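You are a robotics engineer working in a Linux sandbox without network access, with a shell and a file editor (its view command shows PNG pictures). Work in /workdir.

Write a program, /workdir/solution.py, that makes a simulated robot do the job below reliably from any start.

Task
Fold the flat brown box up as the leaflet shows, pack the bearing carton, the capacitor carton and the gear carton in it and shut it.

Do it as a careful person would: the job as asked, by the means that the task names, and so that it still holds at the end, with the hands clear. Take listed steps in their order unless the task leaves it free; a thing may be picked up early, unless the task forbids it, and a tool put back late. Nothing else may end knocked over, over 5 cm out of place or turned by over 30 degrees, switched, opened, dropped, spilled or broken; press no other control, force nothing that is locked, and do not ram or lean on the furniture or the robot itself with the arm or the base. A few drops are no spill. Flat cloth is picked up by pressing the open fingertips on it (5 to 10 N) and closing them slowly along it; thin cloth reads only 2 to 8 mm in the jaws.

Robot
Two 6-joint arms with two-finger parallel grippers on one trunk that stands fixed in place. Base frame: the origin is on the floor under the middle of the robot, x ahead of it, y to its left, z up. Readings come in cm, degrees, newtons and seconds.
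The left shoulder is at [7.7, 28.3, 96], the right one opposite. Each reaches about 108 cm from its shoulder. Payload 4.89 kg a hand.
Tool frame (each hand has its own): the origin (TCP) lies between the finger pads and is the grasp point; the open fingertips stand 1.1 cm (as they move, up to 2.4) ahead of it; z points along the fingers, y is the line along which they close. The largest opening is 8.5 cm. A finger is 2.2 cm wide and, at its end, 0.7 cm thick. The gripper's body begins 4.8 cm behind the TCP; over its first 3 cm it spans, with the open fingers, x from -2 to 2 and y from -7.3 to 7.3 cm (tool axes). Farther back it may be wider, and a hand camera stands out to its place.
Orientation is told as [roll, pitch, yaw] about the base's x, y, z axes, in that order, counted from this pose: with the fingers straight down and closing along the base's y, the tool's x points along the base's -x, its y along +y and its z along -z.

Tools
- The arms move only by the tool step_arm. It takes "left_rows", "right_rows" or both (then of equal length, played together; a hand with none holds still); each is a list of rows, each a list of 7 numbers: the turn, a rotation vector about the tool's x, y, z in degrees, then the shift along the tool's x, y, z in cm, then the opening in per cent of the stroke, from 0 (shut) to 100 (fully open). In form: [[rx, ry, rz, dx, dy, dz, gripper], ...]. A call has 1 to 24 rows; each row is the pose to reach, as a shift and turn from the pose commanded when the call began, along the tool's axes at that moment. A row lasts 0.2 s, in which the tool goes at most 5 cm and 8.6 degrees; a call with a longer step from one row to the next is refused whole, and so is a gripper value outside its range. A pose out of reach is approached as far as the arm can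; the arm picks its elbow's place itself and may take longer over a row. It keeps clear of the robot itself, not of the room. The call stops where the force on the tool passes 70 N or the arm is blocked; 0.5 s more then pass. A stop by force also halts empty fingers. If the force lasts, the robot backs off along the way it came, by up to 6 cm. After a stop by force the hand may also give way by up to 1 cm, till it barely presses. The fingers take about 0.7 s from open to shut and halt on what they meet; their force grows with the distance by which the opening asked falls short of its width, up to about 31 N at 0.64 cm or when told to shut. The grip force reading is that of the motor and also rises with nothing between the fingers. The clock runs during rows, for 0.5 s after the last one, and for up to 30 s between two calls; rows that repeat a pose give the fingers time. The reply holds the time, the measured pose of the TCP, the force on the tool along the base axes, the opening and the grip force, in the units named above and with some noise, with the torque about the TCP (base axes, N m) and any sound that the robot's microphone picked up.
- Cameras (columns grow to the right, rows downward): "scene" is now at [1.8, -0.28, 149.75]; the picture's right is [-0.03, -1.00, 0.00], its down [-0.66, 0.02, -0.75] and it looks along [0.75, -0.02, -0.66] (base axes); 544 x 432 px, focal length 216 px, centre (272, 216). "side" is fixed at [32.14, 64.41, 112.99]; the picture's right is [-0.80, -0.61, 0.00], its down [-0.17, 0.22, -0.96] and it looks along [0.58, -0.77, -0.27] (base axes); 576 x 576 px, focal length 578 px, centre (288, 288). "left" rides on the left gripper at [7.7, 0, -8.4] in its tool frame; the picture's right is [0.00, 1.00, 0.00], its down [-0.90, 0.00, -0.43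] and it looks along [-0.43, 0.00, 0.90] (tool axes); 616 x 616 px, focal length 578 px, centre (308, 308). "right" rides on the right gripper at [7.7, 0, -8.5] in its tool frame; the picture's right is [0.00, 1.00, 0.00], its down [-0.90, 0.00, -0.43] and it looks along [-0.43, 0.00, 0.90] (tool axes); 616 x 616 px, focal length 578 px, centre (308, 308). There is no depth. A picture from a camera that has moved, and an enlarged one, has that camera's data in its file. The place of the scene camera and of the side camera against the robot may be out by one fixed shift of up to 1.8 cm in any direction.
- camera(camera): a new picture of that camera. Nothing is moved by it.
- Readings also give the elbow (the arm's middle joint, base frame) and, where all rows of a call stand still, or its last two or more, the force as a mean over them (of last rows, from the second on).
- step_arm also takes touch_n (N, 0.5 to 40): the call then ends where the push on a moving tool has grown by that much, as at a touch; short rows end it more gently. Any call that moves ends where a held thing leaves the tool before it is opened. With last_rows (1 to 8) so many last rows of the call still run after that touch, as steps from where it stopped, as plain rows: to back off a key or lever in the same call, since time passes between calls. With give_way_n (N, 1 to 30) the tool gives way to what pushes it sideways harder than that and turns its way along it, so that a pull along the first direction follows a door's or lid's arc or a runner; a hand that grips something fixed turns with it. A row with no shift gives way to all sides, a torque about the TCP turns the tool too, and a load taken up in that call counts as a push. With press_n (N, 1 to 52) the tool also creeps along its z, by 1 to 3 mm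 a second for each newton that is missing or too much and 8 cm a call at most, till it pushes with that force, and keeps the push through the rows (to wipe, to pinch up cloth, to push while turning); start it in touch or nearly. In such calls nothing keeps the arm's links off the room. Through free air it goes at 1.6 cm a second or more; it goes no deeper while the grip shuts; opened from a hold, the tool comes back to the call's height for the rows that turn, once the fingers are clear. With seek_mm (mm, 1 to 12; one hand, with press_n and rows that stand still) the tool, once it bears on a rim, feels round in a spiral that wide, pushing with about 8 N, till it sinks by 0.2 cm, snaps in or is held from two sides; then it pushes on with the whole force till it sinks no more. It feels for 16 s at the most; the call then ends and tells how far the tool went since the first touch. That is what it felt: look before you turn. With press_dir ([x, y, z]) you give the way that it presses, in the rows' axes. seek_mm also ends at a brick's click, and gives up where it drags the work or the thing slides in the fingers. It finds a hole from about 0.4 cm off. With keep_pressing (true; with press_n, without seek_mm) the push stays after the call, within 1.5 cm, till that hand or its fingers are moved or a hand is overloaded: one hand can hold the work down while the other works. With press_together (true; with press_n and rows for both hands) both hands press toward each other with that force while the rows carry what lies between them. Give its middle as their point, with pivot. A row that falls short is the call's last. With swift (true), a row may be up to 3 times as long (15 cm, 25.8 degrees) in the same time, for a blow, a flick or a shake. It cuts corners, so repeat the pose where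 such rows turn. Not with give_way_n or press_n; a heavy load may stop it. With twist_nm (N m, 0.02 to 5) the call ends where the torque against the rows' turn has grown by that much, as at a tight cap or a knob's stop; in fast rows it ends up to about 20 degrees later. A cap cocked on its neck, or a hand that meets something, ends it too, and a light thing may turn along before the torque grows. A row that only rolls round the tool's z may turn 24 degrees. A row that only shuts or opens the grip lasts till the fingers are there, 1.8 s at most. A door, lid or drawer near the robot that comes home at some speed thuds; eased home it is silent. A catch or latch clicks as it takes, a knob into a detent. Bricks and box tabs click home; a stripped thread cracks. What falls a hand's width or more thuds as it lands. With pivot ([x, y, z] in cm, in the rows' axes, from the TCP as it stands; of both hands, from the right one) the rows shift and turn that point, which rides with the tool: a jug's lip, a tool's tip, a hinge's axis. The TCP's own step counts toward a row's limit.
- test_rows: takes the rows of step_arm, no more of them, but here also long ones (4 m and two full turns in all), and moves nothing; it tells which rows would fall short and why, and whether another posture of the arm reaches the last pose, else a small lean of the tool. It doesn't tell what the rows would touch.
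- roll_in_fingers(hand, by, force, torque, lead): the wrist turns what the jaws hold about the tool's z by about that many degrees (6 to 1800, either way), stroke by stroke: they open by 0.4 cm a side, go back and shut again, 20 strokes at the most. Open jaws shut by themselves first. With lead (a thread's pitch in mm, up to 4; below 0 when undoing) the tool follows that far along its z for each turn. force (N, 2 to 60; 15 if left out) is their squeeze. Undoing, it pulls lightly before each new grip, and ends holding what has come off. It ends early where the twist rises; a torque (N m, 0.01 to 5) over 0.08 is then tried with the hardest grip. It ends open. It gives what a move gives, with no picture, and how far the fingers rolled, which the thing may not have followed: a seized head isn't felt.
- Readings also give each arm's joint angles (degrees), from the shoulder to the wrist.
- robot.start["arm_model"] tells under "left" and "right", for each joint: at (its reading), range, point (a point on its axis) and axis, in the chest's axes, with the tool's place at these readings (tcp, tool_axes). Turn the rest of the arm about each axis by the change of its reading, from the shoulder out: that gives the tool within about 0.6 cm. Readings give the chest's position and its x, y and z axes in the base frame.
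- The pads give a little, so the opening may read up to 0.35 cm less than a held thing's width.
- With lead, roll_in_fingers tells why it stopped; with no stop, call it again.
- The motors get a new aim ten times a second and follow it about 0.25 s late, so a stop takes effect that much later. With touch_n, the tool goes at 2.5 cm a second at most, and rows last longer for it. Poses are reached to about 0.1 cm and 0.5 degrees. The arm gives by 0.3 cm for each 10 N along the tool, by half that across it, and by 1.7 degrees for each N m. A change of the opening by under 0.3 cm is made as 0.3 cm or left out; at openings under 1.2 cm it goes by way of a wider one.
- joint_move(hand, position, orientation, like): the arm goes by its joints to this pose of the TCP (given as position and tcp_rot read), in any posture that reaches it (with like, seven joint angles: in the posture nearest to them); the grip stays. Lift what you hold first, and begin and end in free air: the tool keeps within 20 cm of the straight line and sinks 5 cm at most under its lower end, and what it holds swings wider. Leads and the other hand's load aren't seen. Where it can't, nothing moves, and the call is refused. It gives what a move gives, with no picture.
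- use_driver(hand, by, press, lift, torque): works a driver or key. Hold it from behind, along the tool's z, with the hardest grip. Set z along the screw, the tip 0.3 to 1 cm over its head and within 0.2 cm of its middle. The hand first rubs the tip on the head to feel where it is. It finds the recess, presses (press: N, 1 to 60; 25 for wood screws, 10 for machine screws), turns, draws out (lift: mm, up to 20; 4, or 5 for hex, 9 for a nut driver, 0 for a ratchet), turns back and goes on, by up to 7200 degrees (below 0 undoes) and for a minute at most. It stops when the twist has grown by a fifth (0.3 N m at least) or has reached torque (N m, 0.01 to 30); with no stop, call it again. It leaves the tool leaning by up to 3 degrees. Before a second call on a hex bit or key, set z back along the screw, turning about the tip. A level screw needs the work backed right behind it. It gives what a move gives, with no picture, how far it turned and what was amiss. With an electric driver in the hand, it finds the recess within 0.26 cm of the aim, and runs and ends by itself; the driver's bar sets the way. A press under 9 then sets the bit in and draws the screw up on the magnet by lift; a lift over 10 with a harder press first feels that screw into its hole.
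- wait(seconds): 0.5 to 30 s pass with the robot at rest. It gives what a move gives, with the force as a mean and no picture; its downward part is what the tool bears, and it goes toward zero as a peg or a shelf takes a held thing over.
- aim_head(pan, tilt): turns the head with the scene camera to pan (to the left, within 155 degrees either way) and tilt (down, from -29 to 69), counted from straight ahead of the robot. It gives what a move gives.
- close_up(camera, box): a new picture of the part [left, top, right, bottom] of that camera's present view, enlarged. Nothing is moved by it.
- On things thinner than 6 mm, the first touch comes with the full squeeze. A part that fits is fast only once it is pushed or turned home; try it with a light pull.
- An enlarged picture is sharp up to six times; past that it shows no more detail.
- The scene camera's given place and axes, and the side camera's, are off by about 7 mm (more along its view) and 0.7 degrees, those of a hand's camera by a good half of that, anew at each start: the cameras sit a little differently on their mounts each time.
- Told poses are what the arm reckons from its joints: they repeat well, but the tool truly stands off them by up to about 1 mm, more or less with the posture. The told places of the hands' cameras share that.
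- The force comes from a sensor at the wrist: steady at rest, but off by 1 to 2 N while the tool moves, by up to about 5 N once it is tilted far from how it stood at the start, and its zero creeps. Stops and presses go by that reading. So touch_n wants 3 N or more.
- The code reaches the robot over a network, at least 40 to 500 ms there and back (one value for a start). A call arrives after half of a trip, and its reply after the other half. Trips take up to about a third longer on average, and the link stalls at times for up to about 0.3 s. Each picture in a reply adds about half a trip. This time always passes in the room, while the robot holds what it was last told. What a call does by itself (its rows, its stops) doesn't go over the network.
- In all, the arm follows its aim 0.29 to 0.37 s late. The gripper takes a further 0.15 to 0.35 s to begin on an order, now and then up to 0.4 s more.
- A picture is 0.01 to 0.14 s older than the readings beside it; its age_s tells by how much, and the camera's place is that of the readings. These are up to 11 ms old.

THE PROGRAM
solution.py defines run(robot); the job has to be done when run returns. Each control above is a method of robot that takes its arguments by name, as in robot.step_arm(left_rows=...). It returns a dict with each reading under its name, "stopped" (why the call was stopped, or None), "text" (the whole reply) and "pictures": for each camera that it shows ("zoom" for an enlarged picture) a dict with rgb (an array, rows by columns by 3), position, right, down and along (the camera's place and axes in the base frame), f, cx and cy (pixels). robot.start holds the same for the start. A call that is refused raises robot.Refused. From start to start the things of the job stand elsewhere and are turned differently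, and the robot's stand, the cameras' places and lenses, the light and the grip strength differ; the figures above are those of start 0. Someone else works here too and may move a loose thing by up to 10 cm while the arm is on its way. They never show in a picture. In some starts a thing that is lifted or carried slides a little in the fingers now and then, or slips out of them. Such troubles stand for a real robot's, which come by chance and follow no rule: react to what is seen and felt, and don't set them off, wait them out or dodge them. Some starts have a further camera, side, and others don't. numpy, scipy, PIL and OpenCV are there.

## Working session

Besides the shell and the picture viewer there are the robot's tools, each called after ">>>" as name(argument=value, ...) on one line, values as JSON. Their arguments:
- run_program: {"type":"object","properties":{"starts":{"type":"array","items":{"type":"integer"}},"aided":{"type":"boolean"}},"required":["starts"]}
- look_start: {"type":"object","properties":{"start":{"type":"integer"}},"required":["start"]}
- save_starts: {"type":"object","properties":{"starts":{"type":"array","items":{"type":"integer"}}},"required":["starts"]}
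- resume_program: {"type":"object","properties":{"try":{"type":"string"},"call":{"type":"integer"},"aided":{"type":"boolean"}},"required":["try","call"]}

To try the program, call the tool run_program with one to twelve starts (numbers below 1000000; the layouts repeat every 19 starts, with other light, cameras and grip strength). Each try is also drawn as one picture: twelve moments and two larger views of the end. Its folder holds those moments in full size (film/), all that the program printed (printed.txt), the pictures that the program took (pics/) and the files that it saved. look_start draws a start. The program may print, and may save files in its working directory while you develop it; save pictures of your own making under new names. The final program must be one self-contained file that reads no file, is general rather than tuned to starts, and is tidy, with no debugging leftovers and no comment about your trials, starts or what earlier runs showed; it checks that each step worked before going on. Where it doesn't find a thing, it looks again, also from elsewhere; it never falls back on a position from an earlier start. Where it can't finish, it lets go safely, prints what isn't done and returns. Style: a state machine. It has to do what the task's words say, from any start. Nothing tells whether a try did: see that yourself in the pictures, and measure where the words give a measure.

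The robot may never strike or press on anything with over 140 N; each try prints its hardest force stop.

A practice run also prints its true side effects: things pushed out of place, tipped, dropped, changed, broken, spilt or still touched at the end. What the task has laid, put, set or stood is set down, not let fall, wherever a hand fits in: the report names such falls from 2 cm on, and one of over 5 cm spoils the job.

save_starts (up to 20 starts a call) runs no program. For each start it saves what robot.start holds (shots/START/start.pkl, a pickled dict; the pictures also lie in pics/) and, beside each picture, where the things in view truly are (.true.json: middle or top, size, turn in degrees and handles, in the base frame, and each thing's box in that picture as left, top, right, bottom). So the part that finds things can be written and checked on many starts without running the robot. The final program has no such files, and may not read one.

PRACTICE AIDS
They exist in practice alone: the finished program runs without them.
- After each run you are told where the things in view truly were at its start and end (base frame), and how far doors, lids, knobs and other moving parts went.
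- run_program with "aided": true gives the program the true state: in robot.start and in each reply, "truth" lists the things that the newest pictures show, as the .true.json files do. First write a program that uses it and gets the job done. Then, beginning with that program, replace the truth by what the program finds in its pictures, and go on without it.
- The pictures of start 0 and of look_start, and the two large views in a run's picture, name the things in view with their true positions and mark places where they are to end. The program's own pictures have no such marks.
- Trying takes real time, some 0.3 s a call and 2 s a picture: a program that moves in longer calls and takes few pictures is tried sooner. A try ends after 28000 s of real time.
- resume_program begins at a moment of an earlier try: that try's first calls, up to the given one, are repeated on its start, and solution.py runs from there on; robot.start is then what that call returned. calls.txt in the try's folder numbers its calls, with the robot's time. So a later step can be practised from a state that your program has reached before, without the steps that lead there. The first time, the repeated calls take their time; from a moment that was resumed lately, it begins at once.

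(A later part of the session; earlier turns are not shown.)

```bash
cd /workdir/dev; cat model.py; cat job.py
```

```text
# ---------------------------------------------------------------- the blank

CARD = 0.3
HALF = CARD / 2
NEAR, FAR = -1, 1
NAME = {NEAR: "near", FAR: "far"}


def across(root, end, root_half, end_half):
    """The outline of a panel that hangs on a crease across the blank."""
    return [(-root_half, root), (root_half, root), (end_half, end), (-end_half, end)]


class Panel:
    """A convex piece of the flat blank. Its outline begins with the crease that it hangs on."""

    def __init__(self, parent, outline, side=FAR):
        corners = np.array([(side * u, v, 0.0) for u, v in outline])
        if np.cross(corners[1] - corners[0], corners[2] - corners[1])[2] < 0:
            corners = np.roll(corners[::-1], 2, axis=0)
        self.parent, self.corners = parent, corners
        spans = np.roll(corners, -1, axis=0) - corners
        self.runs = spans / np.linalg.norm(spans, axis=1, keepdims=True)
        self.outward = np.cross(self.runs, Z)
        self.depth = ((corners[0] - corners) @ self.outward[0]).max()
        counts = np.maximum(1, (np.linalg.norm(spans, axis=1) / 0.7).astype(int))
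        self.edge = np.repeat(np.arange(len(corners)), counts)
        shares = np.concatenate([(np.arange(count) + 0.5) / count for count in counts])
        self.rim = corners[self.edge] + shares[:, None] * spans[self.edge]

    def folded(self, angle):
        spin = turn(self.runs[0], angle)
        return Pose(self.corners[0] - spin @ self.corners[0], spin)

    def holds(self, points):
        return (points @ self.outward.T < (self.corners * self.outward).sum(axis=1)).all(axis=1)


PANELS = {
    "floor": Panel(None, across(-8.15, 8.15, 8.65, 8.65)),
    "front wall": Panel("floor", across(8.15, 12.95, 8.75, 8.75)),
    "wall top": Panel("front wall", across(12.95, 13.64, 8.35, 8.35)),
    "inner wall": Panel("wall top", across(13.64, 18.2, 8.35, 8.05)),
    "back wall": Panel("floor", across(-8.15, -12.97, 8.6, 8.6)),
    "lid": Panel("back wall", across(-12.97, -28.26, 8.25, 8.25)),
    "flap": Panel("lid", across(-28.26, -32.3, 7.7, 6.45)),
}
for which, word in NAME.items():
    PANELS.update({
        f"{word} side": Panel("floor", [(8.65, -7.85), (8.65, 7.85), (13.45, 7.85), (13.45, -7.85)], which),
        f"{word} front ear": Panel(f"{word} side", [(8.95, 7.82), (13.25, 7.82), (13.25, 11.8), (12.2, 13.75), (8.95, 13.75)], which),
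        f"{word} back ear": Panel(f"{word} side", [(8.95, -7.82), (13.25, -7.82), (13.25, -11.35), (12.2, -13.3), (8.95, -13.3)], which),
        f"{word} wing": Panel("lid", [(8.2, -27.62), (8.2, -13.57), (8.9, -13.72), (9.65, -14.17), (10.5, -15.07),
                                      (11.4, -16.37), (12.25, -17.97), (12.25, -26.02)], which),
        f"{word} tab": Panel("inner wall", [(3.1, 18.2), (6.3, 18.2), (6.3, 18.5), (3.1, 18.5)], which),
    })


CARTONS = {"bearing": vec(4.4, 4.4, 2.4), "capacitor": vec(3.4, 5.8, 2.6), "gear": vec(4.0, 5.2, 2.2)}


def panel_poses(box, angles):
    """Where each panel's middle plane is. The inner wall's angle counts both creases of the wall's top."""
    roll = angles.get("inner wall", 0.0)
    top = max(roll / 4, roll - 90)
    angles = {**angles, "wall top": top, "inner wall": roll - top}
    poses = {"floor": box @ ORIGIN.moved(HALF * Z)}
    for name, panel in PANELS.items():
        if panel.parent:
            poses[name] = poses[panel.parent] @ panel.folded(angles.get(name, 0.0))
    return poses


class Crease:
    """A crease seen end on: a point of it, its panel's length, and the panel's way at 0 and 90 degrees."""

    def __init__(self, point, length, out, up=Z):
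        self.point, self.length, self.out, self.up = point, length, out, up

    @classmethod
    def of(cls, name, angles, u=0.0, v=0.0):
        """The crease that a panel hangs on, in the box frame, next to the flat blank's point u, v."""
        panel = PANELS[name]
        parent = panel_poses(ORIGIN, angles)[panel.parent]
        root, run = panel.corners[0], panel.runs[0]
        return cls(parent @ (root + (vec(u, v, 0) - root) @ run * run), panel.depth,
                   parent.axes @ -panel.outward[0], parent.axes @ Z)

    def along(self, angle):
        return cos(angle) * self.out + sin(angle) * self.up

    def ahead(self, angle):
        """The direction in which the panel moves as it is folded."""
        return self.along(angle + 90)

    def back(self, angle, radius):
        """A point on the panel's outer face."""
        return self.point + radius * self.along(angle) - HALF * self.ahead(angle)

    def tip_on(self, angle, radius, axes):
        """The hand's pose with its shut fingertips on the panel's outer face."""
        return tip_against(self.back(angle, radius), axes, self.ahead(angle))

    def pushing(self, angle):
        """The pose in which upright shut fingers hold the panel of a level crease at this angle."""
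        if angle > 90:
            return self.tip_on(angle, self.length - 1.4, UPRIGHT)
        corner = self.back(angle, self.length) - 1.4 * Z - 0.55 * cos(angle) ** 2 * self.out
        return tip_against(np.maximum(corner, [-np.inf, -np.inf, CARD]), UPRIGHT, -self.out)


CUBE = np.array([(u, v, z) for u in (-0.5, 0.5) for v in (-0.5, 0.5) for z in (0, 1)])
RANGES = {"front wall": (0, 92), "inner wall": (0, 186), "back wall": (0, 92), "lid": (-10, 98), "flap": (0, 105),
          **{f"{word} {part}": span for word in NAME.values()
             for part, span in (("side", (0, 100)), ("front ear", (-30, 110)), ("back ear", (-30, 110)), ("wing", (0, 110)))}}


# ---------------------------------------------------------------- the job

SLOTS = {"bearing": vec(4.7, -0.2, CARD), "capacitor": vec(-0.2, -0.2, CARD), "gear": vec(-4.9, -0.2, CARD)}
PARKED = {LEFT: tip_at(vec(-6, 26, 24), UPRIGHT), RIGHT: tip_at(vec(-6, -44, 24), UPRIGHT)}
TRIES = 5


def on_front_wall(lean=35):
    """The left hand's pose with the end of its fingers on the front wall's outer top corner."""
    axes = attitude(-90, lean, V)
    return tip_at(vec(0, 8.3, 5.1) - 0.35 * axes[:, 0], axes)


def behind_lid(wall, lid, radius, lean):
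    """The right hand's pose with its fingertips on the lid's outer face."""
    return Crease.of("lid", {"back wall": wall}).tip_on(lid, radius, attitude(90, lean, -V))


def inner_crease(wall, roll):
    """The inner wall's crease, with its angles counted from the bench."""
    crease = Crease.of("inner wall", {"front wall": wall, "inner wall": roll})
    return Crease(crease.point, crease.length, V)


def between(*states, count=6):
    """Even steps through a list of states, without the first."""
    return [state for a, b in zip(states, states[1:]) for state in np.linspace(a, b, count + 1)[1:]]


HOLDS = {
    "floor": (RIGHT, tip_at(vec(0, -3, CARD + 0.35), attitude(0, 35, -V)), 26),
    "front wall": (LEFT, on_front_wall(), 22),
    "lid": (LEFT, tip_at(vec(0, -15.5, CARD + 0.45), attitude(-90, 25, V)), 28),
}


class Job:
    """The states of the job. Each does its step, checks it and names the state that comes next."""

    def __init__(self, robot):
        self.arms = Arms(robot)
        self.eyes = Eyes(robot, self.arms)
        self.box = None
        self.angles = {name: 0.0 for name in RANGES}
        self.unsure = set()  # creases that were worked on since the last look
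        self.held_at = None
        self.carrier = None
        self.cartons = {}

    # ------------------------------------------------------------ moving and looking

    def at(self, hand):
        return self.box.inverse() @ self.arms.aim[hand]

    def go(self, hand, *poses, **options):
        """Moves a hand through poses given in the box frame."""
        self.arms.go(hand, *[self.box @ pose for pose in poses], **options)

    def feel(self, hand, shift, **options):
        return self.arms.feel(hand, self.box.axes @ shift, **options)

    def way(self, hand, goal, height):
        """Up and across to above the goal, with the fingertips no lower than height; in the base frame."""
        here = self.at(hand)
        way = [here.moved((height - here.tip[2]) * Z)] if here.tip[2] < height - 0.5 else []
        return [self.box @ pose for pose in way + [goal.moved(max(0.0, height - goal.tip[2]) * Z)]]

    def travel(self, hand, goal, height=9.0):
        """Goes to the goal over the box, feeling its way down for the last stretch."""
        self.arms.fly({hand: self.way(hand, goal, height)})
        if goal.tip[2] < height:
            self.go(hand, goal, pace=0.5, touch_n=8)

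    def park(self, *hands):
        self.arms.fly({hand: self.way(hand, PARKED[hand], 12) for hand in hands})

    def look(self, hand, u=0.0, v=0.0, axes=UPRIGHT):
        """Takes a hand's camera over a point of the box and measures where the box and its panels are."""
        self.travel(hand, tip_at(vec(u, v, 2), axes).drawn_back(21), height=12)
        self.box, self.angles = self.eyes.measure(hand, self.box, self.angles, self.unsure)
        self.unsure = set()

    def expect(self, name, low, high=180):
        if not low <= self.angles[name] <= high:
            raise Trouble(f"the {name} stands at {self.angles[name]:.0f} degrees")

    def hold(self, place):
        """Presses the box down with one hand, which goes on pressing while the other works."""
        if self.held_at != place:
            hand, pose, force = HOLDS[place]
            self.held_at = None
            self.travel(hand, pose.moved(0.8 * Z))
            if not self.feel(hand, -1.5 * Z, force=4, pace=0.2):
                raise Trouble(f"the {place} is not under the holding hand")
            self.arms.press(hand, force)
            self.held_at = place

    def let_go(self):
        """Sets down what is carried and takes both hands off the box."""
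        if self.carrier:
            self.arms.feel(self.carrier, -15 * Z, pace=0.4)
        for hand in (RIGHT, LEFT):
            gap = self.arms.measured(hand).gap
            if gap > 0.15:
                self.arms.grip(hand, min(STROKE, gap + 1.5))
            if self.box and self.at(hand).tip[2] < 21:
                self.arms.move({hand: [self.arms.aim[hand].drawn_back(8)]}, pace=2.0)
        self.held_at = self.carrier = None
        if self.box:
            self.park(*HANDS)

    # ------------------------------------------------------------ ways of folding

    def touch_bench(self, hand):
        """Lowers the fingertips to just over the bench, or to its level where they are beyond its edge."""
        touched = self.feel(hand, -(self.at(hand).tip[2] + 0.3) * Z)
        self.go(hand, self.at(hand).moved((0.04 if touched else 0.25) * Z))

    def pry_up(self, hand, crease, squeeze=0.75, angle=53):
        """Lifts a panel that lies flat, by the friction of the fingertips on its cut edge."""
        edge = crease.back(0, crease.length)
        self.travel(hand, tip_against(edge + 0.8 * crease.out + 0.7 * Z, UPRIGHT, -crease.out))
        self.touch_bench(hand)
        if not self.feel(hand, -1.6 * crease.out):
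            raise Trouble("a panel's edge is not where it was seen")
        show(self, 'edge', [hand])  #DEV
        start, radius = self.at(hand), crease.length - squeeze
        arc = [start.moved(radius * crease.along(angle * share) - crease.length * crease.out)
               for share in (0, 0, 0.15, 0.35, 0.55, 0.78, 1, 1)]
        self.go(hand, *arc, *[arc[-1].moved(by * crease.along(angle)) for by in (0.4, squeeze + 1.5)], pace=4.5)

    def sweep(self, hand, crease, rest, angle, seconds):
        """Folds a panel that stands off by rest degrees up to angle, holds it there and lets it go."""
        self.travel(hand, crease.pushing(rest).moved(1.3 * crease.out), height=7)
        self.go(hand, *[crease.pushing(a) for a in steps(rest, angle, 9)], pace=1.0)
        self.arms.wait(seconds)
        show(self, 'swept', [hand]); self.peek()  #DEV
        away = crease.pushing(90).moved((crease.length * cos(0.58 * angle - 14) + 0.5) * crease.out)
        self.go(hand, *[crease.pushing(a) for a in steps(angle, 90, 14)], away, away.moved(4 * Z), pace=1.5)

    def fold_flat_panel(self, hand, name, place, wanted, angle, seconds, pry_v=0.0, sweep_v=0.0):
        """Pries a panel off the bench and folds it past square, so far that it springs back to wanted."""
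        if self.angles[name] >= wanted:
            return
        self.hold(place)
        crease = Crease.of(name, self.angles, v=pry_v)
        spot = 0.5 * crease.point[0], crease.point[1]
        if self.angles[name] < 11:
            self.unsure.add(name)
            self.pry_up(hand, crease)
            self.look(hand, *spot)
            self.expect(name, 11)
        self.unsure.add(name)
        self.sweep(hand, Crease.of(name, self.angles, v=sweep_v), self.angles[name] - 3, angle, seconds)
        self.look(hand, *spot)
        self.expect(name, wanted)

    def swing_ear(self, hand, side, end, axes):
        """Swings an ear in round its upright crease, well past square."""
        name = f"{NAME[side]} {end} ear"
        self.unsure |= {name, f"{NAME[side]} side"}
        crease = Crease.of(name, self.angles, u=10.05 * side)
        radius = crease.length - 1.2
        self.travel(hand, crease.tip_on(0, radius, axes).moved(2.8 * side * U), height=7)
        self.go(hand, *[crease.tip_on(a, radius, axes) for a in [*steps(0, 165, 10), *[165] * 10]], pace=1.5)
        back = [crease.tip_on(a, radius, axes) for a in steps(165, 75, 15)]
        self.go(hand, *back, back[-1].moved(5 * Z), pace=1.5)

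    def square_side(self, side):
        """Nudges a side back upright, which the folding of its ear has leant outward."""
        crease = Crease.of(f"{NAME[side]} side", self.angles, v=1.0)
        clear, home = (tip_against(crease.back(a, 3.4), UPRIGHT, -crease.out) for a in (58, 97))
        self.travel(LEFT, clear, height=6.5)
        self.go(LEFT, *[home] * 6, clear, clear.moved(4 * Z), pace=0.6)

    # ------------------------------------------------------------ states: folding

    def survey(self):
        """Finds the blank and the bench's edge, and learns how the cameras sit on their mounts."""
        self.arms.fly({hand: [Pose([48, y, self.arms.aim[hand].place[2] + 3], UPRIGHT)]
                       for hand, y in ((LEFT, 42), (RIGHT, -42))})
        self.box = self.eyes.find_blank()
        views = [self.eyes.scene_view(self.box @ vec(0, -7, 0), 34)]
        for yaw, lean, outward in ((-80, 24, 1.0), (80, 10, 0.0), (0, 10, 0.0)):
            poses = {hand: tip_at(vec(0, v, 0), attitude(way * yaw, lean, way * outward * V - U)).drawn_back(23)
                     for hand, v, way in ((LEFT, 9, 1), (RIGHT, -22, -1))}
            self.arms.fly({hand: [self.box @ pose] for hand, pose in poses.items()})
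            views += [self.eyes.hand_view(hand) for hand in HANDS]
        self.box = self.eyes.calibrate(views, self.box)
        self.bench_edge = self.eyes.find_bench_edge(self.box)
        return "place_blank"

    def place_blank(self):
        """Takes the blank lightly between the fingertips at its two ends and slides it to the work place."""
< truncated lines 314-330 >
...      near = {hand: self.at(hand).moved((0.05 - self.at(hand).tip[2]) * Z) for hand in HANDS}
        self.arms.fly({hand: [self.box @ near[hand], self.box @ near[hand].moved(1.3 * inward[hand])] for hand in HANDS}, pace=0.7)
        if not self.arms.move({hand: [self.box @ near[hand].moved(2.4 * inward[hand])] for hand in HANDS}, pace=0.06, touch_n=3):
            raise Trouble("the blank is not between the hands")
        show(self, 'squeezed')  #DEV
        grips = {hand: self.at(hand).moved(0.06 * inward[hand]) for hand in HANDS}
        self.arms.fly({hand: [pose @ grips[hand] for pose in [self.box, *self.box.toward(goal, 16)]] for hand in HANDS})
        show(self, 'carried')  #DEV
        self.box = goal
        free = {hand: grips[hand].moved(-0.9 * inward[hand]) for hand in HANDS}
        self.arms.fly({hand: [goal @ free[hand], goal @ free[hand].moved(10 * Z)] for hand in HANDS}, pace=2.5)
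        self.look(LEFT)
        off = goal.inverse() @ self.box
        if abs(off.place[0]) > 1.2 or abs(off.place[1]) > 2 or abs(off.yaw) > 3:
            raise Trouble("the blank slipped on the way")
        return "fold_sides"

    def fold_sides(self):
        for word in NAME.values():
            self.fold_flat_panel(LEFT, f"{word} side", "floor", 81, 153, 25, pry_v=1.0, sweep_v=1.0)
        return "fold_front_ears"

    def fold_front_ears(self):
        self.hold("floor")
        for side, word in NAME.items():
            if self.angles[f"{word} front ear"] < 78:
                self.swing_ear(LEFT, side, "front", UPRIGHT)
                self.square_side(side)
                self.look(LEFT, 3 * side, 5)
                self.expect(f"{word} front ear", 78)
        return "raise_front_wall"

    def raise_front_wall(self):
        """Pries the inner wall off the bench and sweeps it over the front wall, to break in their creases."""
        self.hold("floor")
        if self.angles["inner wall"] + self.angles["front wall"] < 11:
            self.unsure.add("inner wall")
            self.pry_up(LEFT, Crease(vec(0, 13.3, HALF), 4.9, V), squeeze=0.65, angle=65)
            self.look(LEFT, 0, 13)
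            self.expect("inner wall", 11)
        self.unsure |= {"front wall", "inner wall"}
        states = (0, 16), (4, 45), (18, 72), (55, 75), (88, 80), (90, 105)
        way = [inner_crease(wall, roll).pushing(wall + roll) for wall, roll in [states[0], *between(*states, count=4)]]
        self.travel(LEFT, way[0].moved(1.3 * V))
        self.go(LEFT, *way, *way[-1:] * 5, pace=0.9)
        self.go(LEFT, *way[:-14:-1], way[-13].moved(3 * V + 5 * Z), pace=1.5)
        self.look(LEFT, 0, 10)
        self.expect("front wall", 30)
        return "lock_front_wall"

    def lock_front_wall(self):
        """Rolls the inner wall over the ears with the left jaws, and presses its tabs home with the right hand."""
        def wide(v, z):
            return tip_at(vec(-5, v, z), attitude(0, 55, V), STROKE, finger=1)

        def jaws(roll):
            inner = inner_crease(90, roll).back(90 + roll, np.interp(roll, [65, 130, 180], [2.5, 3.3, 2.6]))
            outer = vec(0, np.interp(roll, [130, 180], [7.95, 8.2]), min(3.6, inner[2]))
            span = inner - outer
            lean = np.degrees(np.arctan2(span[2], -span[1]))
            return tip_at(outer - 5 * U, attitude(0, lean, V), np.linalg.norm(span), finger=1)

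        if self.angles["front wall"] > 84 and self.angles["inner wall"] > 168:
            return "fold_back_ears"
        self.hold("floor")
        self.unsure |= {"front wall", "inner wall"}
        self.travel(LEFT, wide(16.6, 4.6))
        self.go(LEFT, wide(12.5, 1.7), wide(10.3, 1.9), wide(7.95, 3.6), pace=0.9)
        way = [jaws(roll) for roll in steps(57, 180, 7)]
        while way and (stopped := self.arms.move({LEFT: [self.box @ pose for pose in way]}, pace=0.5)):
            if "held thing" not in stopped:
                raise Trouble(f"the inner wall does not roll over ({stopped})")
            way = way[1 + int(np.argmin([self.at(LEFT).angle_to(pose) for pose in way])):]
        self.go(LEFT, *[jaws(180).opened(0)] * 2)
        show(self, 'rolled'); self.peek()  #DEV
        if not 0.55 < self.arms.measured(LEFT).gap < 1.3:
            raise Trouble("the front wall is not in the jaws")
        self.held_at = None
        axes = attitude(90, 42, -V)
        wall = (self.box.inverse() @ self.arms.measured(LEFT)).place[1]
        self.travel(RIGHT, tip_at(vec(5.5, 0, 8), axes), height=8)
        self.go(RIGHT, tip_at(vec(5.5, wall - 0.4, 6.3) - 1.1 * axes[:, 0], axes), pace=0.5, touch_n=8)
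        if not self.feel(RIGHT, -1.8 * Z, force=4, pace=0.2):
            raise Trouble("the front wall is not under the right hand")
        clicks = 0
        for force in (30, 42, 50):
            self.arms.press(RIGHT, force)
            show(self, 'pressed'); self.peek()  #DEV
            clicks += self.arms.reading["text"].count("click")
            if clicks >= 2:
                break
        off = self.at(RIGHT).moved(5 * Z)
        self.arms.fly({RIGHT: [self.box @ off, self.box @ off.moved(3 * Z - 16 * V)]}, pace=2.5)
        self.arms.grip(LEFT, 3.0)
        self.look(LEFT, 0, 4)
        self.expect("front wall", 84)
        self.expect("inner wall", 168, 195)
        return "fold_back_ears"

    def fold_back_ears(self):
        self.hold("front wall")
        axes = attitude(0, 10, -V)
        for side, word in reversed(NAME.items()):
            if self.angles[f"{word} back ear"] < 78:
                self.swing_ear(RIGHT, side, "back", axes)
                self.look(RIGHT, 2 * side, -8, axes)
                self.expect(f"{word} back ear", 78)
        return "fold_lid_edges"

    def fold_lid_edges(self):
        """Folds the flap and the wings while the bench backs the lid. The flap is left springy, to hold the lid shut."""
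        self.travel(RIGHT, tip_at(vec(0, -32, 16), UPRIGHT))
        self.fold_flat_panel(RIGHT, "flap", "lid", 42, 110, 0.5)
        for word in NAME.values():
            self.fold_flat_panel(RIGHT, f"{word} wing", "lid", 83, 163, 3, pry_v=-19.4, sweep_v=-23.0)
        return "raise_back_wall"

    def raise_back_wall(self):
        """Takes the near wing in the jaws and swings the back wall up by it, with the lid."""
        def by_wing(wall, gap=0.0):
            lid = panel_poses(ORIGIN, {"back wall": wall})["lid"]
            return lid @ tip_at(vec(-8.15, -22.0, 1.75), attitude(-90, 55, -V)).opened(gap)

        rest = self.angles["back wall"]
        if rest < 38:
            self.hold("front wall")
            self.unsure |= {"back wall", "lid"}
            self.travel(RIGHT, by_wing(rest, 3.5), height=by_wing(rest).tip[2] + 6)
            if not 0.1 < self.arms.grip(RIGHT, 0) < 0.7:
                raise Trouble("the wing is not in the jaws")
            self.go(RIGHT, *[by_wing(wall) for wall in steps(rest, 88, 4)])
            self.arms.wait(1)
            self.go(RIGHT, *[by_wing(wall) for wall in steps(88, 52, 5)])
            self.arms.grip(RIGHT, 3.5)
            self.go(RIGHT, by_wing(52, 3.5).drawn_back(9))
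            self.look(RIGHT, -4, -12, attitude(-60, 8, -V))
            self.expect("back wall", 38)
        self.held_at = None
        self.park(*HANDS)
        return "pack"

    # ------------------------------------------------------------ states: packing and shutting

    def plan_grasp(self, carton, length):
        """The hand and the pose to take a carton by its ends, leant no more than the reach asks for."""
        panels = panel_poses(self.box, self.angles)
        card = np.vstack([pose @ PANELS[name].rim for name, pose in panels.items() if name != "floor"])
        yaw = (carton.yaw + 90) % 180 - 90
        plans = []
        for hand in HANDS:
            for lean in range(0, 43, 3):
                toward = turn(Z, yaw) @ -U
                grasp = tip_at(carton.place + (0.6 + 1.1 * sin(lean)) * Z - 0.8 * sin(lean) * toward,
                               attitude(yaw, lean, toward), min(STROKE, length + 2.2))
                postures = [self.arms.posture(hand, pose) for pose in (grasp, self.above(grasp))]
                if all(posture is not None for posture in postures):
                    balls = np.vstack([self.arms.balls(hand, posture, grasp.gap) for posture in postures])
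                    room = (np.linalg.norm(card[:, None] - balls[:, :3], axis=2) - balls[:, 3]).min()
                    plans.append((lean + 12 * (hand == RIGHT) - 15 * min(room, 1.5), hand, grasp))
                    print('   plan', hand, lean, room)  #DEV
                    break
        if not plans:
            raise Trouble("a carton is out of reach")
        return min(plans)[1:]

    @staticmethod
    def above(grasp):
        return grasp.drawn_back(5).moved(5.5 * Z)

    def pick(self, name):
        """Takes a carton, after a last look from close by. Tells with which hand."""
        length = CARTONS[name][1]
        carton = self.cartons[name]
        hand, grasp = self.plan_grasp(carton, length)
        other = LEFT if hand == RIGHT else RIGHT
        above = self.box.inverse() @ self.above(grasp)
        self.arms.fly({hand: self.way(hand, above.moved(8 * Z), 20) + [self.box @ above], other: self.way(other, PARKED[other], 12)})
        seen = self.eyes.carton_close_by(hand, name, carton)
        if np.linalg.norm(seen.place - carton.place) > 2:
            raise Trouble(f"the {name} carton has been moved")
        grasp = seen @ (carton.inverse() @ grasp)
        self.arms.fly({hand: [self.above(grasp), grasp.drawn_back(2).moved(2.5 * Z)]}, pace=2.0)
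        self.arms.go(hand, grasp, pace=0.5, touch_n=5)
        gap = self.arms.grip(hand, length - 1.2)
        show(self, 'gripped', [hand])  #DEV
        if abs(gap - length + 0.1) > 0.5:
            raise Trouble(f"the {name} carton is not in the jaws")
        self.carrier = hand
        return hand, seen

    def put_in(self, name, hand, carton):
        """Carries a carton round the raised lid and over the far side, and sets it down in its place."""
        grasp = self.arms.aim[hand]
        lean = np.degrees(np.arccos(-grasp.axes[2, 2]))
        grip = carton.inverse() @ grasp
        down = Pose(SLOTS[name], turn(V, max(0.0, lean - 22))) @ grip
        down = Pose(down.place, attitude(0, min(lean, 22), -U), grasp.gap)
        lifted = self.box.inverse() @ self.above(grasp)
        gate = down.moved(vec(12.5, -2, 10) - SLOTS[name])
        self.go(hand, lifted, gate, down.moved(6.5 * Z), pace=2.0, swing=5.0)
        show(self, 'over', [hand]); self.peek()  #DEV
        if not self.feel(hand, -7.3 * Z, force=4, pace=0.3) or self.at(hand).place[2] > down.place[2] + 2:
            raise Trouble(f"the {name} carton does not come down on the box's floor")
        show(self, 'down', [hand]); self.peek()  #DEV
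        self.arms.grip(hand, CARTONS[name][1] + 0.8)
        self.carrier = None
        self.go(hand, self.at(hand).drawn_back(3), self.at(hand).drawn_back(3).moved(9 * Z), pace=1.5)

    def packed(self, name):
        corners = self.box.inverse() @ self.cartons[name] @ (CARTONS[name] * CUBE)
        return bool((np.abs(corners[:, 0]) < 7.7).all() and (np.abs(corners[:, 1] + 0.2) < 6.7).all() and corners[:, 2].max() < 4.7)

    def pack(self):
        self.cartons = self.eyes.find_cartons(self.box)
        for name in CARTONS:
            if not self.packed(name):
                hand, carton = self.pick(name)
                self.put_in(name, hand, carton)
                self.look(hand, -1, 0, attitude(0, 6, -V if hand == RIGHT else V))
                self.cartons[name] = self.eyes.carton_close_by(hand, name, self.box @ ORIGIN.moved(SLOTS[name]))
                if not self.packed(name):
                    raise Trouble(f"the {name} carton does not lie in the box")
        return "shut_lid"

    def shut_lid(self):
        """The right hand lowers the lid while the left one holds the box and tucks the flap in."""
        def lower(*states, pace=0.5):
            self.go(RIGHT, *[behind_lid(*state) for state in between(*states)], pace=pace, touch_n=14)
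            show(self, 'lowered'); self.peek()  #DEV

        self.travel(RIGHT, PARKED[RIGHT], height=24)
        self.hold("front wall")
        self.box, self.angles = self.eyes.measure(RIGHT, self.box, self.angles, self.unsure)
        self.unsure = {"back wall", "lid", "flap"}
        wall, lid = self.angles["back wall"] - 10, self.angles["lid"]
        start = behind_lid(wall, lid, 12.5, 55)
        self.travel(RIGHT, start.moved(-9 * V), height=20)
        self.go(RIGHT, start)
        lower((wall, lid, 12.5, 55), (70, lid, 11, 55), (90, lid, 8.5, 50), (90, 64, 9.5, 32))
        slip = self.at(LEFT).place - on_front_wall().place
        self.arms.press(LEFT, 15, *[self.box @ on_front_wall(lean).moved(slip) for lean in steps(35, 0, 3)])
        lower((90, 64, 9.5, 32), (90, 78, 9.7, 30), pace=0.4)
        self.held_at = None
        off = self.at(LEFT).moved(2.5 * Z)
        self.arms.fly({LEFT: [self.box @ off, self.box @ off.moved(4 * Z + 16 * V)]}, pace=1.5)
        show(self, 'left'); self.peek()  #DEV
        lower((90, 78, 9.7, 30), (90, 92, 10, 15), pace=0.3)
        self.arms.wait(4)
        self.go(RIGHT, self.at(RIGHT).moved(2 * Z), pace=0.4)
        self.angles.update({"back wall": 88, "lid": 92, "flap": 88})
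        self.unsure = {"lid"}
        self.look(RIGHT, 0, -2, attitude(90, 0))
        self.expect("lid", 85, 100)
        return "withdraw"

    def withdraw(self):
        self.park(*HANDS)
        return None


STEPS = {
    "survey": "finding the blank",
    "place_blank": "laying the blank ready",
    "fold_sides": "folding up the sides",
    "fold_front_ears": "turning in the front ears",
    "raise_front_wall": "raising the front wall",
    "lock_front_wall": "locking the front wall",
    "fold_back_ears": "turning in the back ears",
    "fold_lid_edges": "folding the lid's flap and wings",
    "raise_back_wall": "raising the back wall",
    "pack": "packing the cartons",
    "shut_lid": "shutting the lid",
    "withdraw": "taking the hands away",
}


def run(robot):
    job, state, failures = Job(robot), "survey", 0
    job, state = dev_start(job, state)  #DEV
    while state:
        try:
            dev_state(job, state)  #DEV
            if failures:
                job.let_go()
                if job.box:
                    job.look(LEFT)
            state, failures = getattr(job, state)(), 0
        except (Trouble, robot.Refused) as trouble:
            failures += 1
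            print(f"Trouble with {STEPS[state]}: {trouble}.")
            if failures == TRIES:
                break
    if state:
        with suppress(Trouble, robot.Refused):
            job.let_go()
        print("Not done:", ", ".join(list(STEPS.values())[list(STEPS).index(state):]) + ".")
    else:
        print("The box is folded, packed and shut.")
```

```bash
cd /workdir/dev; cat deveyes.py devarms.py mk.sh; ls ../runs
```

```text
import pickle
TN = {'front wall': 'front wall', 'back wall': 'back wall', 'lid': 'lid', 'flap': 'lid flap'}
for _w, _t in (('near', 'right'), ('far', 'left')):
    TN.update({f'{_w} side': f'{_t} side', f'{_w} front ear': f'{_t} front ear', f'{_w} back ear': f'{_t} back ear', f'{_w} wing': f'{_t} lid wing'})
def true_angles(T, angles):
    a = dict(angles)
    a.update({n: T[t]['now'] for n, t in TN.items() if t in T})
    if 'inner wall' in T and 'wall top' in T: a['inner wall'] = T['inner wall']['now'] + T['wall top']['now']
    return a
def true_carton(T, name):
    t = T[name + ' carton']; c = t['centre']
    return level_pose(c[0], c[1], t['foot_top_z'][0], (t['yaw'] + 180) % 180 - 90)
class Eyes:
    def __init__(self, robot, arms):
        self.robot, self.arms, self.log, self.T = robot, arms, [], {}
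        self.scene = robot.start['pictures'].get('scene') if 'pictures' in robot.start else None
        if self.scene is None: self.scene = robot.camera(camera='scene')['pictures']['scene']
    def keep(self, name, r, key):
        T = truth(r); self.T.update(T)
        return dict(name=name, cam={k: v for k, v in r['pictures'][key].items() if k != 'rgb'}, reading={k: v for k, v in self.arms.reading.items() if k not in ('pictures', 'text', 'truth')}, T=T)
    def save(self, kind, **data):
        self.log.append(dict(kind=kind, state=STATE[0], **data))
        pickle.dump(dict(log=self.log, model=self.arms.model), open('looks.pkl', 'wb'))
    def hand_view(self, hand):
        return self.keep(hand, self.robot.camera(camera=hand), hand)
    def scene_view(self, point, half):
        c = self.scene; d = point - c['position']; z = d @ c['along']
        x = c['cx'] + c['f'] * (d @ c['right']) / z; y = c['cy'] + c['f'] * (d @ c['down']) / z; h = c['f'] * half / z
        H, W = c['rgb'].shape[:2]
        return self.keep('scene', self.robot.close_up(camera='scene', box=[int(max(0, x - h)), int(max(0, y - h * H / W)), int(min(W, x + h)), int(min(H, y + h * H / W))]), 'zoom')
    def find_blank(self):
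        self.T = {}; self.save('find', views=[self.scene_view(vec(70, 0, 76), 55)])
        return true_box(self.T)
    def calibrate(self, views, box):
        self.save('calibrate', views=views); return true_box(self.T)
    def find_bench_edge(self, box):
        m = np.mean([self.T[n + ' carton']['centre'][0] for n in CARTONS])
        return 43 + 5 * round((m - 36.6 - 43) / 5)
    def bench_felt(self, z): pass
    def measure(self, hand, box, angles, unsure):
        old = self.T; self.T = {}
        views = [self.scene_view(box @ vec(0, -7, 2), 29), self.hand_view(hand)]
        T = self.T; self.T = {**old, **T}
        new = true_box(T) if 'flat brown box' in T else box
        a = true_angles(T, angles)
        self.save('measure', views=views, box=(box.place, box.axes), angles=dict(angles), unsure=set(unsure))
        print('     look', np.round(new.place, 2), round(new.yaw, 1), {n: round(a[n]) for n in a if n in unsure or abs(a[n] - angles[n]) > 2}, 'unseen', [n for n in unsure if TN.get(n, n) not in T])
        return new, a
    def find_cartons(self, box):
        self.save('cartons', views=[self.scene_view(box @ vec(17, -12, 0), 32)], box=(box.place, box.axes))
        return {n: true_carton(self.T, n) for n in CARTONS}
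    def carton_close_by(self, hand, name, guess):
        self.save('close', views=[self.hand_view(hand)], name=name, guess=(guess.place, guess.axes))
        print('     carton', self.T[name + ' carton'])
        return true_carton(self.T, name)
np.set_printoptions(precision=2, suppress=True, linewidth=200)
def _note(self, plans, options):
    r = self.reading
    extra = [l for l in r['text'].split('\n') if not l.startswith(('clock', 'left_', 'right_', 'chest', 'head', 'left joints', 'right joints'))]
    if r['stopped'] and 'as was asked' in r['stopped']:
        extra = [l for l in extra if 'as was asked' not in l]
    if extra: print('   NOTE', r['clock'], [l[:260] for l in extra])
Arms.note = _note
def show(job, tag, hands=(LEFT, RIGHT)):
    a = job.arms; inv = job.box.inverse()
    print(f"{tag} t={a.reading['clock']}", *[f"| {h[0]} tip{inv @ a.measured(h).tip} e{inv.axes @ (a.measured(h).place - a.aim[h].place)} F{inv.axes @ vec(*a.reading.get(h + '_mean force', a.reading[h + '_wrist_force']))} g{a.reading[h + '_finger_gap']}" for h in hands])
CAMS = {}
SHORT = {'right side': 'nS', 'left side': 'fS', 'right front ear': 'nFE', 'left front ear': 'fFE', 'right back ear': 'nBE', 'left back ear': 'fBE', 'front wall': 'FW', 'wall top': 'WT', 'inner wall': 'IW', 'back wall': 'BW', 'lid': 'LID', 'lid flap': 'FLAP', 'right lid wing': 'nW', 'left lid wing': 'fW'}
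def truth(r):
    return {t['name'].replace('flat brown box ', ''): t for t in r.get('truth', [])}
def snap(job, cam, where=(0, 0, 2), half=15, tag=''):
    robot = job.arms.robot
    if cam in (LEFT, RIGHT):
        r = robot.camera(camera=cam)
    else:
        if cam not in CAMS:
            CAMS[cam] = (robot.start if cam in robot.start.get('pictures', {}) else robot.camera(camera=cam))['pictures'][cam]
        c = CAMS[cam]
        d = job.box @ vec(*where) - c['position']; z = d @ c['along']
        x = c['cx'] + c['f'] * (d @ c['right']) / z; y = c['cy'] + c['f'] * (d @ c['down']) / z; h = c['f'] * half / z
        H, W = c['rgb'].shape[:2]
        r = robot.close_up(camera=cam, box=[int(max(0, x - h)), int(max(0, y - h * H / W)), int(min(W, x + h)), int(min(H, y + h * H / W))])
    T = truth(r)
    o = ' '.join(f"{s}={T[n]['now']:.0f}" for n, s in SHORT.items() if n in T and abs(T[n]['now']) > 0.5)
    o += ' unseen:' + ','.join(s for n, s in SHORT.items() if n not in T)
    if 'flat brown box' in T:
        t = T['flat brown box']; o = f"box{job.box.inverse() @ vec(*t['centre'])} yaw {(t['yaw'] + 360) % 360 - 180} tilt {t['tilt']} " + o
    print('     >', tag, o)
    return T
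PIV = {'right side': (-8.65, 0), 'left side': (8.65, 0), 'front wall': (0, 8.15), 'back wall': (0, -8.15), 'flat brown box': (0, 0)}
def true_box(T):
    t = T['flat brown box']; c = vec(*t['centre']); yaws = [np.radians(t['yaw'] - 180)]; w = [1 / .005]
    for n, p in PIV.items():
        if n in T and 'pivot' in T[n]:
            d = vec(*T[n]['pivot']) - c
            yaws.append(np.arctan2(d[1], d[0]) - np.arctan2(p[1], p[0])); w.append(8.4 / .04)
            a = T[n]['axis']; ref = {'right side': 90, 'left side': -90, 'front wall': 0, 'back wall': 180}[n]
            yaws.append(np.arctan2(a[1], a[0]) - np.radians(ref)); w.append(1 / .003)
    w = np.array(w) ** 2
    yaw = np.degrees(np.angle((w * np.exp(1j * np.array(yaws))).sum()))
    return Pose([c[0], c[1], 76.0], turn(Z, yaw))
PEEK = [False]
def _peek(self, tag=''):
    if PEEK[0]: snap(self, 'side' if PEEK[0] == 'side' else 'scene', half=16, tag=tag)
Job.peek = _peek
STATE = ['']
def dev_state(job, state):
    STATE[0] = state; print('==', state, job.arms.reading['clock'])
def dev_start(job, state):
    return job, state
#!/bin/bash
cd /workdir/dev; cat "$@" > /workdir/solution.py; python3 -m py_compile /workdir/solution.py
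002_start0
003_start4
004_start4
005_start4
006_start4
007_start4
008_start4
009_start4
010_start4
011_start4
012_start4
013_start0
014_start0
015_start0
016_start0
017_start0
018_start0
019_start0
020_start0
021_start0
022_start0
023_start0
024_start0
025_start0
026_start0
027_start0
028_start0
029_start17
029_start5
```

```bash
cd /workdir/dev; sed -n 175,225p job.py; cat ../runs/029_start5/printed.txt | cut -c1-260
```

```text
        self.travel(LEFT, clear, height=6.5)
        self.go(LEFT, *[home] * 6, clear, clear.moved(4 * Z), pace=0.6)

    # ------------------------------------------------------------ states: folding

    def survey(self):
        """Finds the blank and the bench's edge, and learns how the cameras sit on their mounts."""
        self.arms.fly({hand: [Pose([48, y, self.arms.aim[hand].place[2] + 3], UPRIGHT)]
                       for hand, y in ((LEFT, 42), (RIGHT, -42))})
        self.box = self.eyes.find_blank()
        views = [self.eyes.scene_view(self.box @ vec(0, -7, 0), 34)]
        for yaw, lean, outward in ((-80, 24, 1.0), (80, 10, 0.0), (0, 10, 0.0)):
            poses = {hand: tip_at(vec(0, v, 0), attitude(way * yaw, lean, way * outward * V - U)).drawn_back(23)
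                     for hand, v, way in ((LEFT, 9, 1), (RIGHT, -22, -1))}
            self.arms.fly({hand: [self.box @ pose] for hand, pose in poses.items()})
            views += [self.eyes.hand_view(hand) for hand in HANDS]
        self.box = self.eyes.calibrate(views, self.box)
        self.bench_edge = self.eyes.find_bench_edge(self.box)
        return "place_blank"

    def place_blank(self):
        """Takes the blank lightly between the fingertips at its two ends and slides it to the work place."""
        goal = level_pose(min(self.bench_edge + 11, 72.3), 16, self.box.place[2], 0)
        inward = {LEFT: -V, RIGHT: V}
        ends = {LEFT: vec(0, 18.2, 0), RIGHT: vec(0, -32.3, 0)}
        outside = {hand: tip_against(ends[hand] - 1.8 * inward[hand] + 1.2 * Z, UPRIGHT, inward[hand]) for hand in HANDS}
        self.arms.fly({hand: self.way(hand, outside[hand], 6) for hand in HANDS})
        seen, _ = self.eyes.measure(LEFT, self.box, self.angles, set())
        if np.linalg.norm(seen @ ends[RIGHT] - self.box @ ends[RIGHT]) > 0.8:
            raise Trouble("the blank has been moved")
        if self.arms.move({hand: [self.box @ outside[hand]] for hand in HANDS}, pace=0.5, touch_n=8):
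            raise Trouble("something lies beside the blank")
        heights = [self.arms.aim[hand].tip[2] for hand in HANDS if self.feel(hand, -1.9 * Z, pace=0.15)]
        if not heights:
            raise Trouble("the bench is not at the height where it was seen")
        show(self, 'bench'); print(heights)  #DEV
        self.box.place[2] = goal.place[2] = min(heights)
        self.eyes.bench_felt(min(heights))
        near = {hand: self.at(hand).moved((0.05 - self.at(hand).tip[2]) * Z) for hand in HANDS}
        self.arms.fly({hand: [self.box @ near[hand], self.box @ near[hand].moved(1.3 * inward[hand])] for hand in HANDS}, pace=0.7)
        if not self.arms.move({hand: [self.box @ near[hand].moved(2.4 * inward[hand])] for hand in HANDS}, pace=0.06, touch_n=3):
            raise Trouble("the blank is not between the hands")
        show(self, 'squeezed')  #DEV
        grips = {hand: self.at(hand).moved(0.06 * inward[hand]) for hand in HANDS}
        self.arms.fly({hand: [pose @ grips[hand] for pose in [self.box, *self.box.toward(goal, 16)]] for hand in HANDS})
        show(self, 'carried')  #DEV
        self.box = goal
        free = {hand: grips[hand].moved(-0.9 * inward[hand]) for hand in HANDS}
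        self.arms.fly({hand: [goal @ free[hand], goal @ free[hand].moved(10 * Z)] for hand in HANDS}, pace=2.5)
        self.look(LEFT)
        off = goal.inverse() @ self.box
== survey 0.0
== place_blank 13.7
     look [ 55.2 -10.2  76. ] -12.7 {} unseen []
bench t=24.1 | l tip[-0.01 20.57 -0.03] e[-0.02 -0.02  0.  ] F[-0.29 -0.07 -0.2 ] g0.0 | r tip[  0.04 -34.69   0.06] e[0.04 0.01 0.  ] F[0.98 0.22 0.2 ] g0.0
[np.float64(75.97), np.float64(76.06)]
squeezed t=27.0 | l tip[ 0.01 19.11  0.08] e[-0.   -0.    0.03] F[-0.75  0.14 -0.5 ] g0.0 | r tip[ -0.05 -33.24   0.1 ] e[-0.05  0.    0.05] F[0.59 0.13 0.1 ] g0.0
carried t=31.1 | l tip[-11.12  43.9    0.06] e[-0.02  0.03  0.01] F[-0.28 -1.5   3.2 ] g0.0 | r tip[ 0.32 -7.12  0.11] e[-0.04 -0.03  0.06] F[ 1.03 -3.66  3.2 ] g0.0
     look [56.9 15.6 76. ] -4.7 {} unseen []
Trouble with laying the blank ready: the blank slipped on the way.
== place_blank 35.1
     look [56.9 15.6 76. ] -4.7 {} unseen []
     look [56.9 15.6 76. ] -4.7 {} unseen []
bench t=51.9 | l tip[ 0.02 20.59  0.01] e[ 0.02 -0.    0.01] F[-0.76  0.74 -0.2 ] g0.0 | r tip[ -0.02 -34.77   0.1 ] e[-0.03 -0.07  0.  ] F[ 0.72 -0.24  0.2 ] g0.0
[np.float64(76.0), np.float64(76.10000000000001)]
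squeezed t=54.8 | l tip[-0.01 19.12  0.11] e[-0.01  0.    0.06] F[ 0.02 -0.2   0.1 ] g0.0 | r tip[ -0.   -33.31   0.08] e[-0.   -0.    0.03] F[ 0.84 -0.43  0.  ] g0.0
carried t=58.8 | l tip[-4.44 19.18  0.06] e[0.02 0.02 0.01] F[ 0.26  0.52 -0.3 ] g0.0 | r tip[ -0.23 -33.1    0.1 ] e[-0.01 -0.11  0.05] F[ 1.05 -0.62  2.6 ] g0.0
     look [56.9 15.6 76. ] -4.7 {} unseen []
Trouble with laying the blank ready: the blank slipped on the way.
== place_blank 62.8
     look [56.9 15.6 76. ] -4.7 {} unseen []
     look [56.9 15.6 76. ] -4.7 {} unseen []
bench t=79.9 | l tip[ 0.02 20.64  0.01] e[0.02 0.05 0.  ] F[ 0.17  0.41 -0.5 ] g0.0 | r tip[ -0.07 -34.74   0.09] e[-0.07 -0.03  0.  ] F[ 0.43 -0.37 -0.1 ] g0.0
[np.float64(76.01), np.float64(76.09)]
squeezed t=82.5 | l tip[-0.01 19.22  0.01] e[-0.01  0.   -0.04] F[ 0.13  0.81 -0.6 ] g0.0 | r tip[ -0.06 -33.36   0.09] e[-0.06 -0.    0.04] F[ 0.37  0.33 -0.7 ] g0.0
carried t=86.6 | l tip[-4.43 19.25  0.07] e[ 0.04 -0.01  0.02] F[-0.06  0.8  -0.7 ] g0.0 | r tip[ -0.24 -33.     0.08] e[-0.02  0.02  0.03] F[ 0.82 -0.23 -0.2 ] g0.0
     look [56.9 15.6 76. ] -4.7 {} unseen []
Trouble with laying the blank ready: the blank slipped on the way.
== place_blank 90.6
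     look [56.9 15.6 76. ] -4.7 {} unseen []
     look [56.9 15.6 76. ] -4.7 {} unseen []
bench t=107.7 | l tip[ 0.   20.59  0.02] e[ 0.01 -0.    0.  ] F[-0.12  0.29 -0.2 ] g0.0 | r tip[ -0.06 -34.68   0.08] e[-0.06  0.02  0.  ] F[ 0.63 -0.35  0.3 ] g0.0
[np.float64(76.02), np.float64(76.08)]
squeezed t=112.2 | l tip[-0.   18.7   0.19] e[ 0.   -0.    0.14] F[-0.16  0.79  2.9 ] g0.0 | r tip[ -0.06 -32.86   0.06] e[-0.06 -0.    0.01] F[ 0.48 -0.96 -0.7 ] g0.0
carried t=116.3 | l tip[-4.32 18.75  0.22] e[0. 0. 0.] F[ 2.17 -0.73  4.2 ] g0.0 | r tip[ -0.27 -32.48   0.1 ] e[-0.    0.05  0.05] F[0.3  0.02 0.3 ] g0.0
     look [55.  16.4 76. ] -0.6 {} unseen []
== fold_sides 120.2
edge t=143.6 | l tip[-14.61   0.83  -0.21] e[ 0.   -0.15 -0.16] F[-0.6   0.29 -0.3 ] g0.0
     look [55.5 16.4 76. ] -1.7 {'near side': 18} unseen []
swept t=184.1 | l tip[-6.97  1.04  2.07] e[-0.22  0.05  0.24] F[-9.92  1.71  7.74] g0.0
     look [55.5 16.4 76. ] -1.7 {'near side': 88, 'near front ear': -15, 'near back ear': -15} unseen []
edge t=201.8 | l tip[14.46  1.14  0.05] e[-0.    0.15  0.03] F[1.07 1.13 0.3 ] g0.0
     look [55.2 16.4 76. ] -1.1 {'far side': 19} unseen []
swept t=243.0 | l tip[6.92 0.89 2.26] e[ 0.16 -0.1   0.43] F[4.56 0.96 7.78] g0.0
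     look [55.2 16.4 76. ] -1.1 {'far side': 86, 'far front ear': -9, 'far back ear': -9} unseen []
== fold_front_ears 247.8
     look [55.3 16.4 76. ] -1.1 {'near side': 88, 'near front ear': 91} unseen []
     look [55.2 16.4 76. ] -0.7 {'far side': 86, 'far front ear': 92} unseen []
== raise_front_wall 302.3
edge t=314.2 | l tip[ 0.05 18.72  0.22] e[ 0.05 -0.    0.16] F[ 0.01 -1.1   3.2 ] g0.0
     look [55.2 16.4 76. ] -0.7 {'inner wall': 0} unseen ['inner wall']
Trouble with raising the front wall: the inner wall stands at -0 degrees.
== raise_front_wall 318.8
     look [55.1 15.9 76. ] -0.7 {} unseen []
edge t=351.1 | l tip[-0.08 18.79  0.03] e[-0.08 -0.   -0.04] F[ 1.47  2.22 -0.1 ] g0.0
     look [55.2 15.8 76. ] -0.7 {'inner wall': 0} unseen ['inner wall']
Trouble with raising the front wall: the inner wall stands at -0 degrees.
== raise_front_wall 355.7
     look [55.1 15.3 76. ] -1.1 {'inner wall': 21} unseen []
     look [55.2 15.1 76. ] -1.1 {'front wall': 48, 'inner wall': 48} unseen []
== lock_front_wall 397.5
   NOTE 406.0 ['stopped in row 7 (left hand): the held thing left the tool; the commanded pose is now the measured one']
rolled t=411.4 | l tip[-4.72  7.46  2.84] e[ 0.27 -0.33  0.48] F[ -0.67 -11.36  11.6 ] g1.75 | r tip[ 0.15 -2.88  0.49] e[ 0.24 -0.1  -0.16] F[ 0.45 -2.91 25.28] g0.0
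Trouble with locking the front wall: the front wall is not in the jaws.
== lock_front_wall 411.4
     look [55.1 15.4 76. ] -0.1 {'front wall': 51, 'inner wall': 90, 'near front ear': 89, 'far front ear': 89} unseen []
rolled t=448.5 | l tip[-4.95  7.36  2.87] e[ 0.04 -0.36  0.51] F[ -0.08 -10.11  12.92] g1.65 | r tip[ 0.21 -3.08  0.47] e[ 0.2  -0.09 -0.16] F[-0.08 -3.56 25.71] g0.0
Trouble with locking the front wall: the front wall is not in the jaws.
== lock_front_wall 448.5
     look [55.  15.3 76. ] 0.0 {'front wall': 52, 'inner wall': 92} unseen []
rolled t=483.4 | l tip[-4.99  7.37  2.83] e[-0.   -0.36  0.47] F[  0.96 -10.94  10.33] g1.68 | r tip[ 0.24 -3.05  0.5 ] e[ 0.22 -0.07 -0.14] F[ 0.57 -3.28 24.44] g0.0
Trouble with locking the front wall: the front wall is not in the jaws.
== lock_front_wall 483.4
     look [54.9 15.5 76. ] 0.0 {'front wall': 52, 'inner wall': 92} unseen []
rolled t=520.1 | l tip[-5.    7.29  2.73] e[-0.01 -0.43  0.37] F[  0.9  -11.2   10.64] g1.72 | r tip[ 0.22 -3.07  0.49] e[ 0.21 -0.09 -0.15] F[ 0.22 -3.08 25.59] g0.0
Trouble with locking the front wall: the front wall is not in the jaws.
== lock_front_wall 520.1
     look [54.8 15.5 76. ] 0.4 {'front wall': 52, 'inner wall': 92} unseen []
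rolled t=555.9 | l tip[-4.84  7.32  2.81] e[ 0.14 -0.41  0.45] F[ -0.14 -10.63  10.46] g1.65 | r tip[ 0.23 -3.11  0.49] e[ 0.22 -0.13 -0.14] F[ 0.34 -3.06 26.23] g0.0
Trouble with locking the front wall: the front wall is not in the jaws.
Not done: locking the front wall, turning in the back ears, folding the lid's flap and wings, raising the back wall, packing the cartons, shutting the lid, taking the hands away.
```

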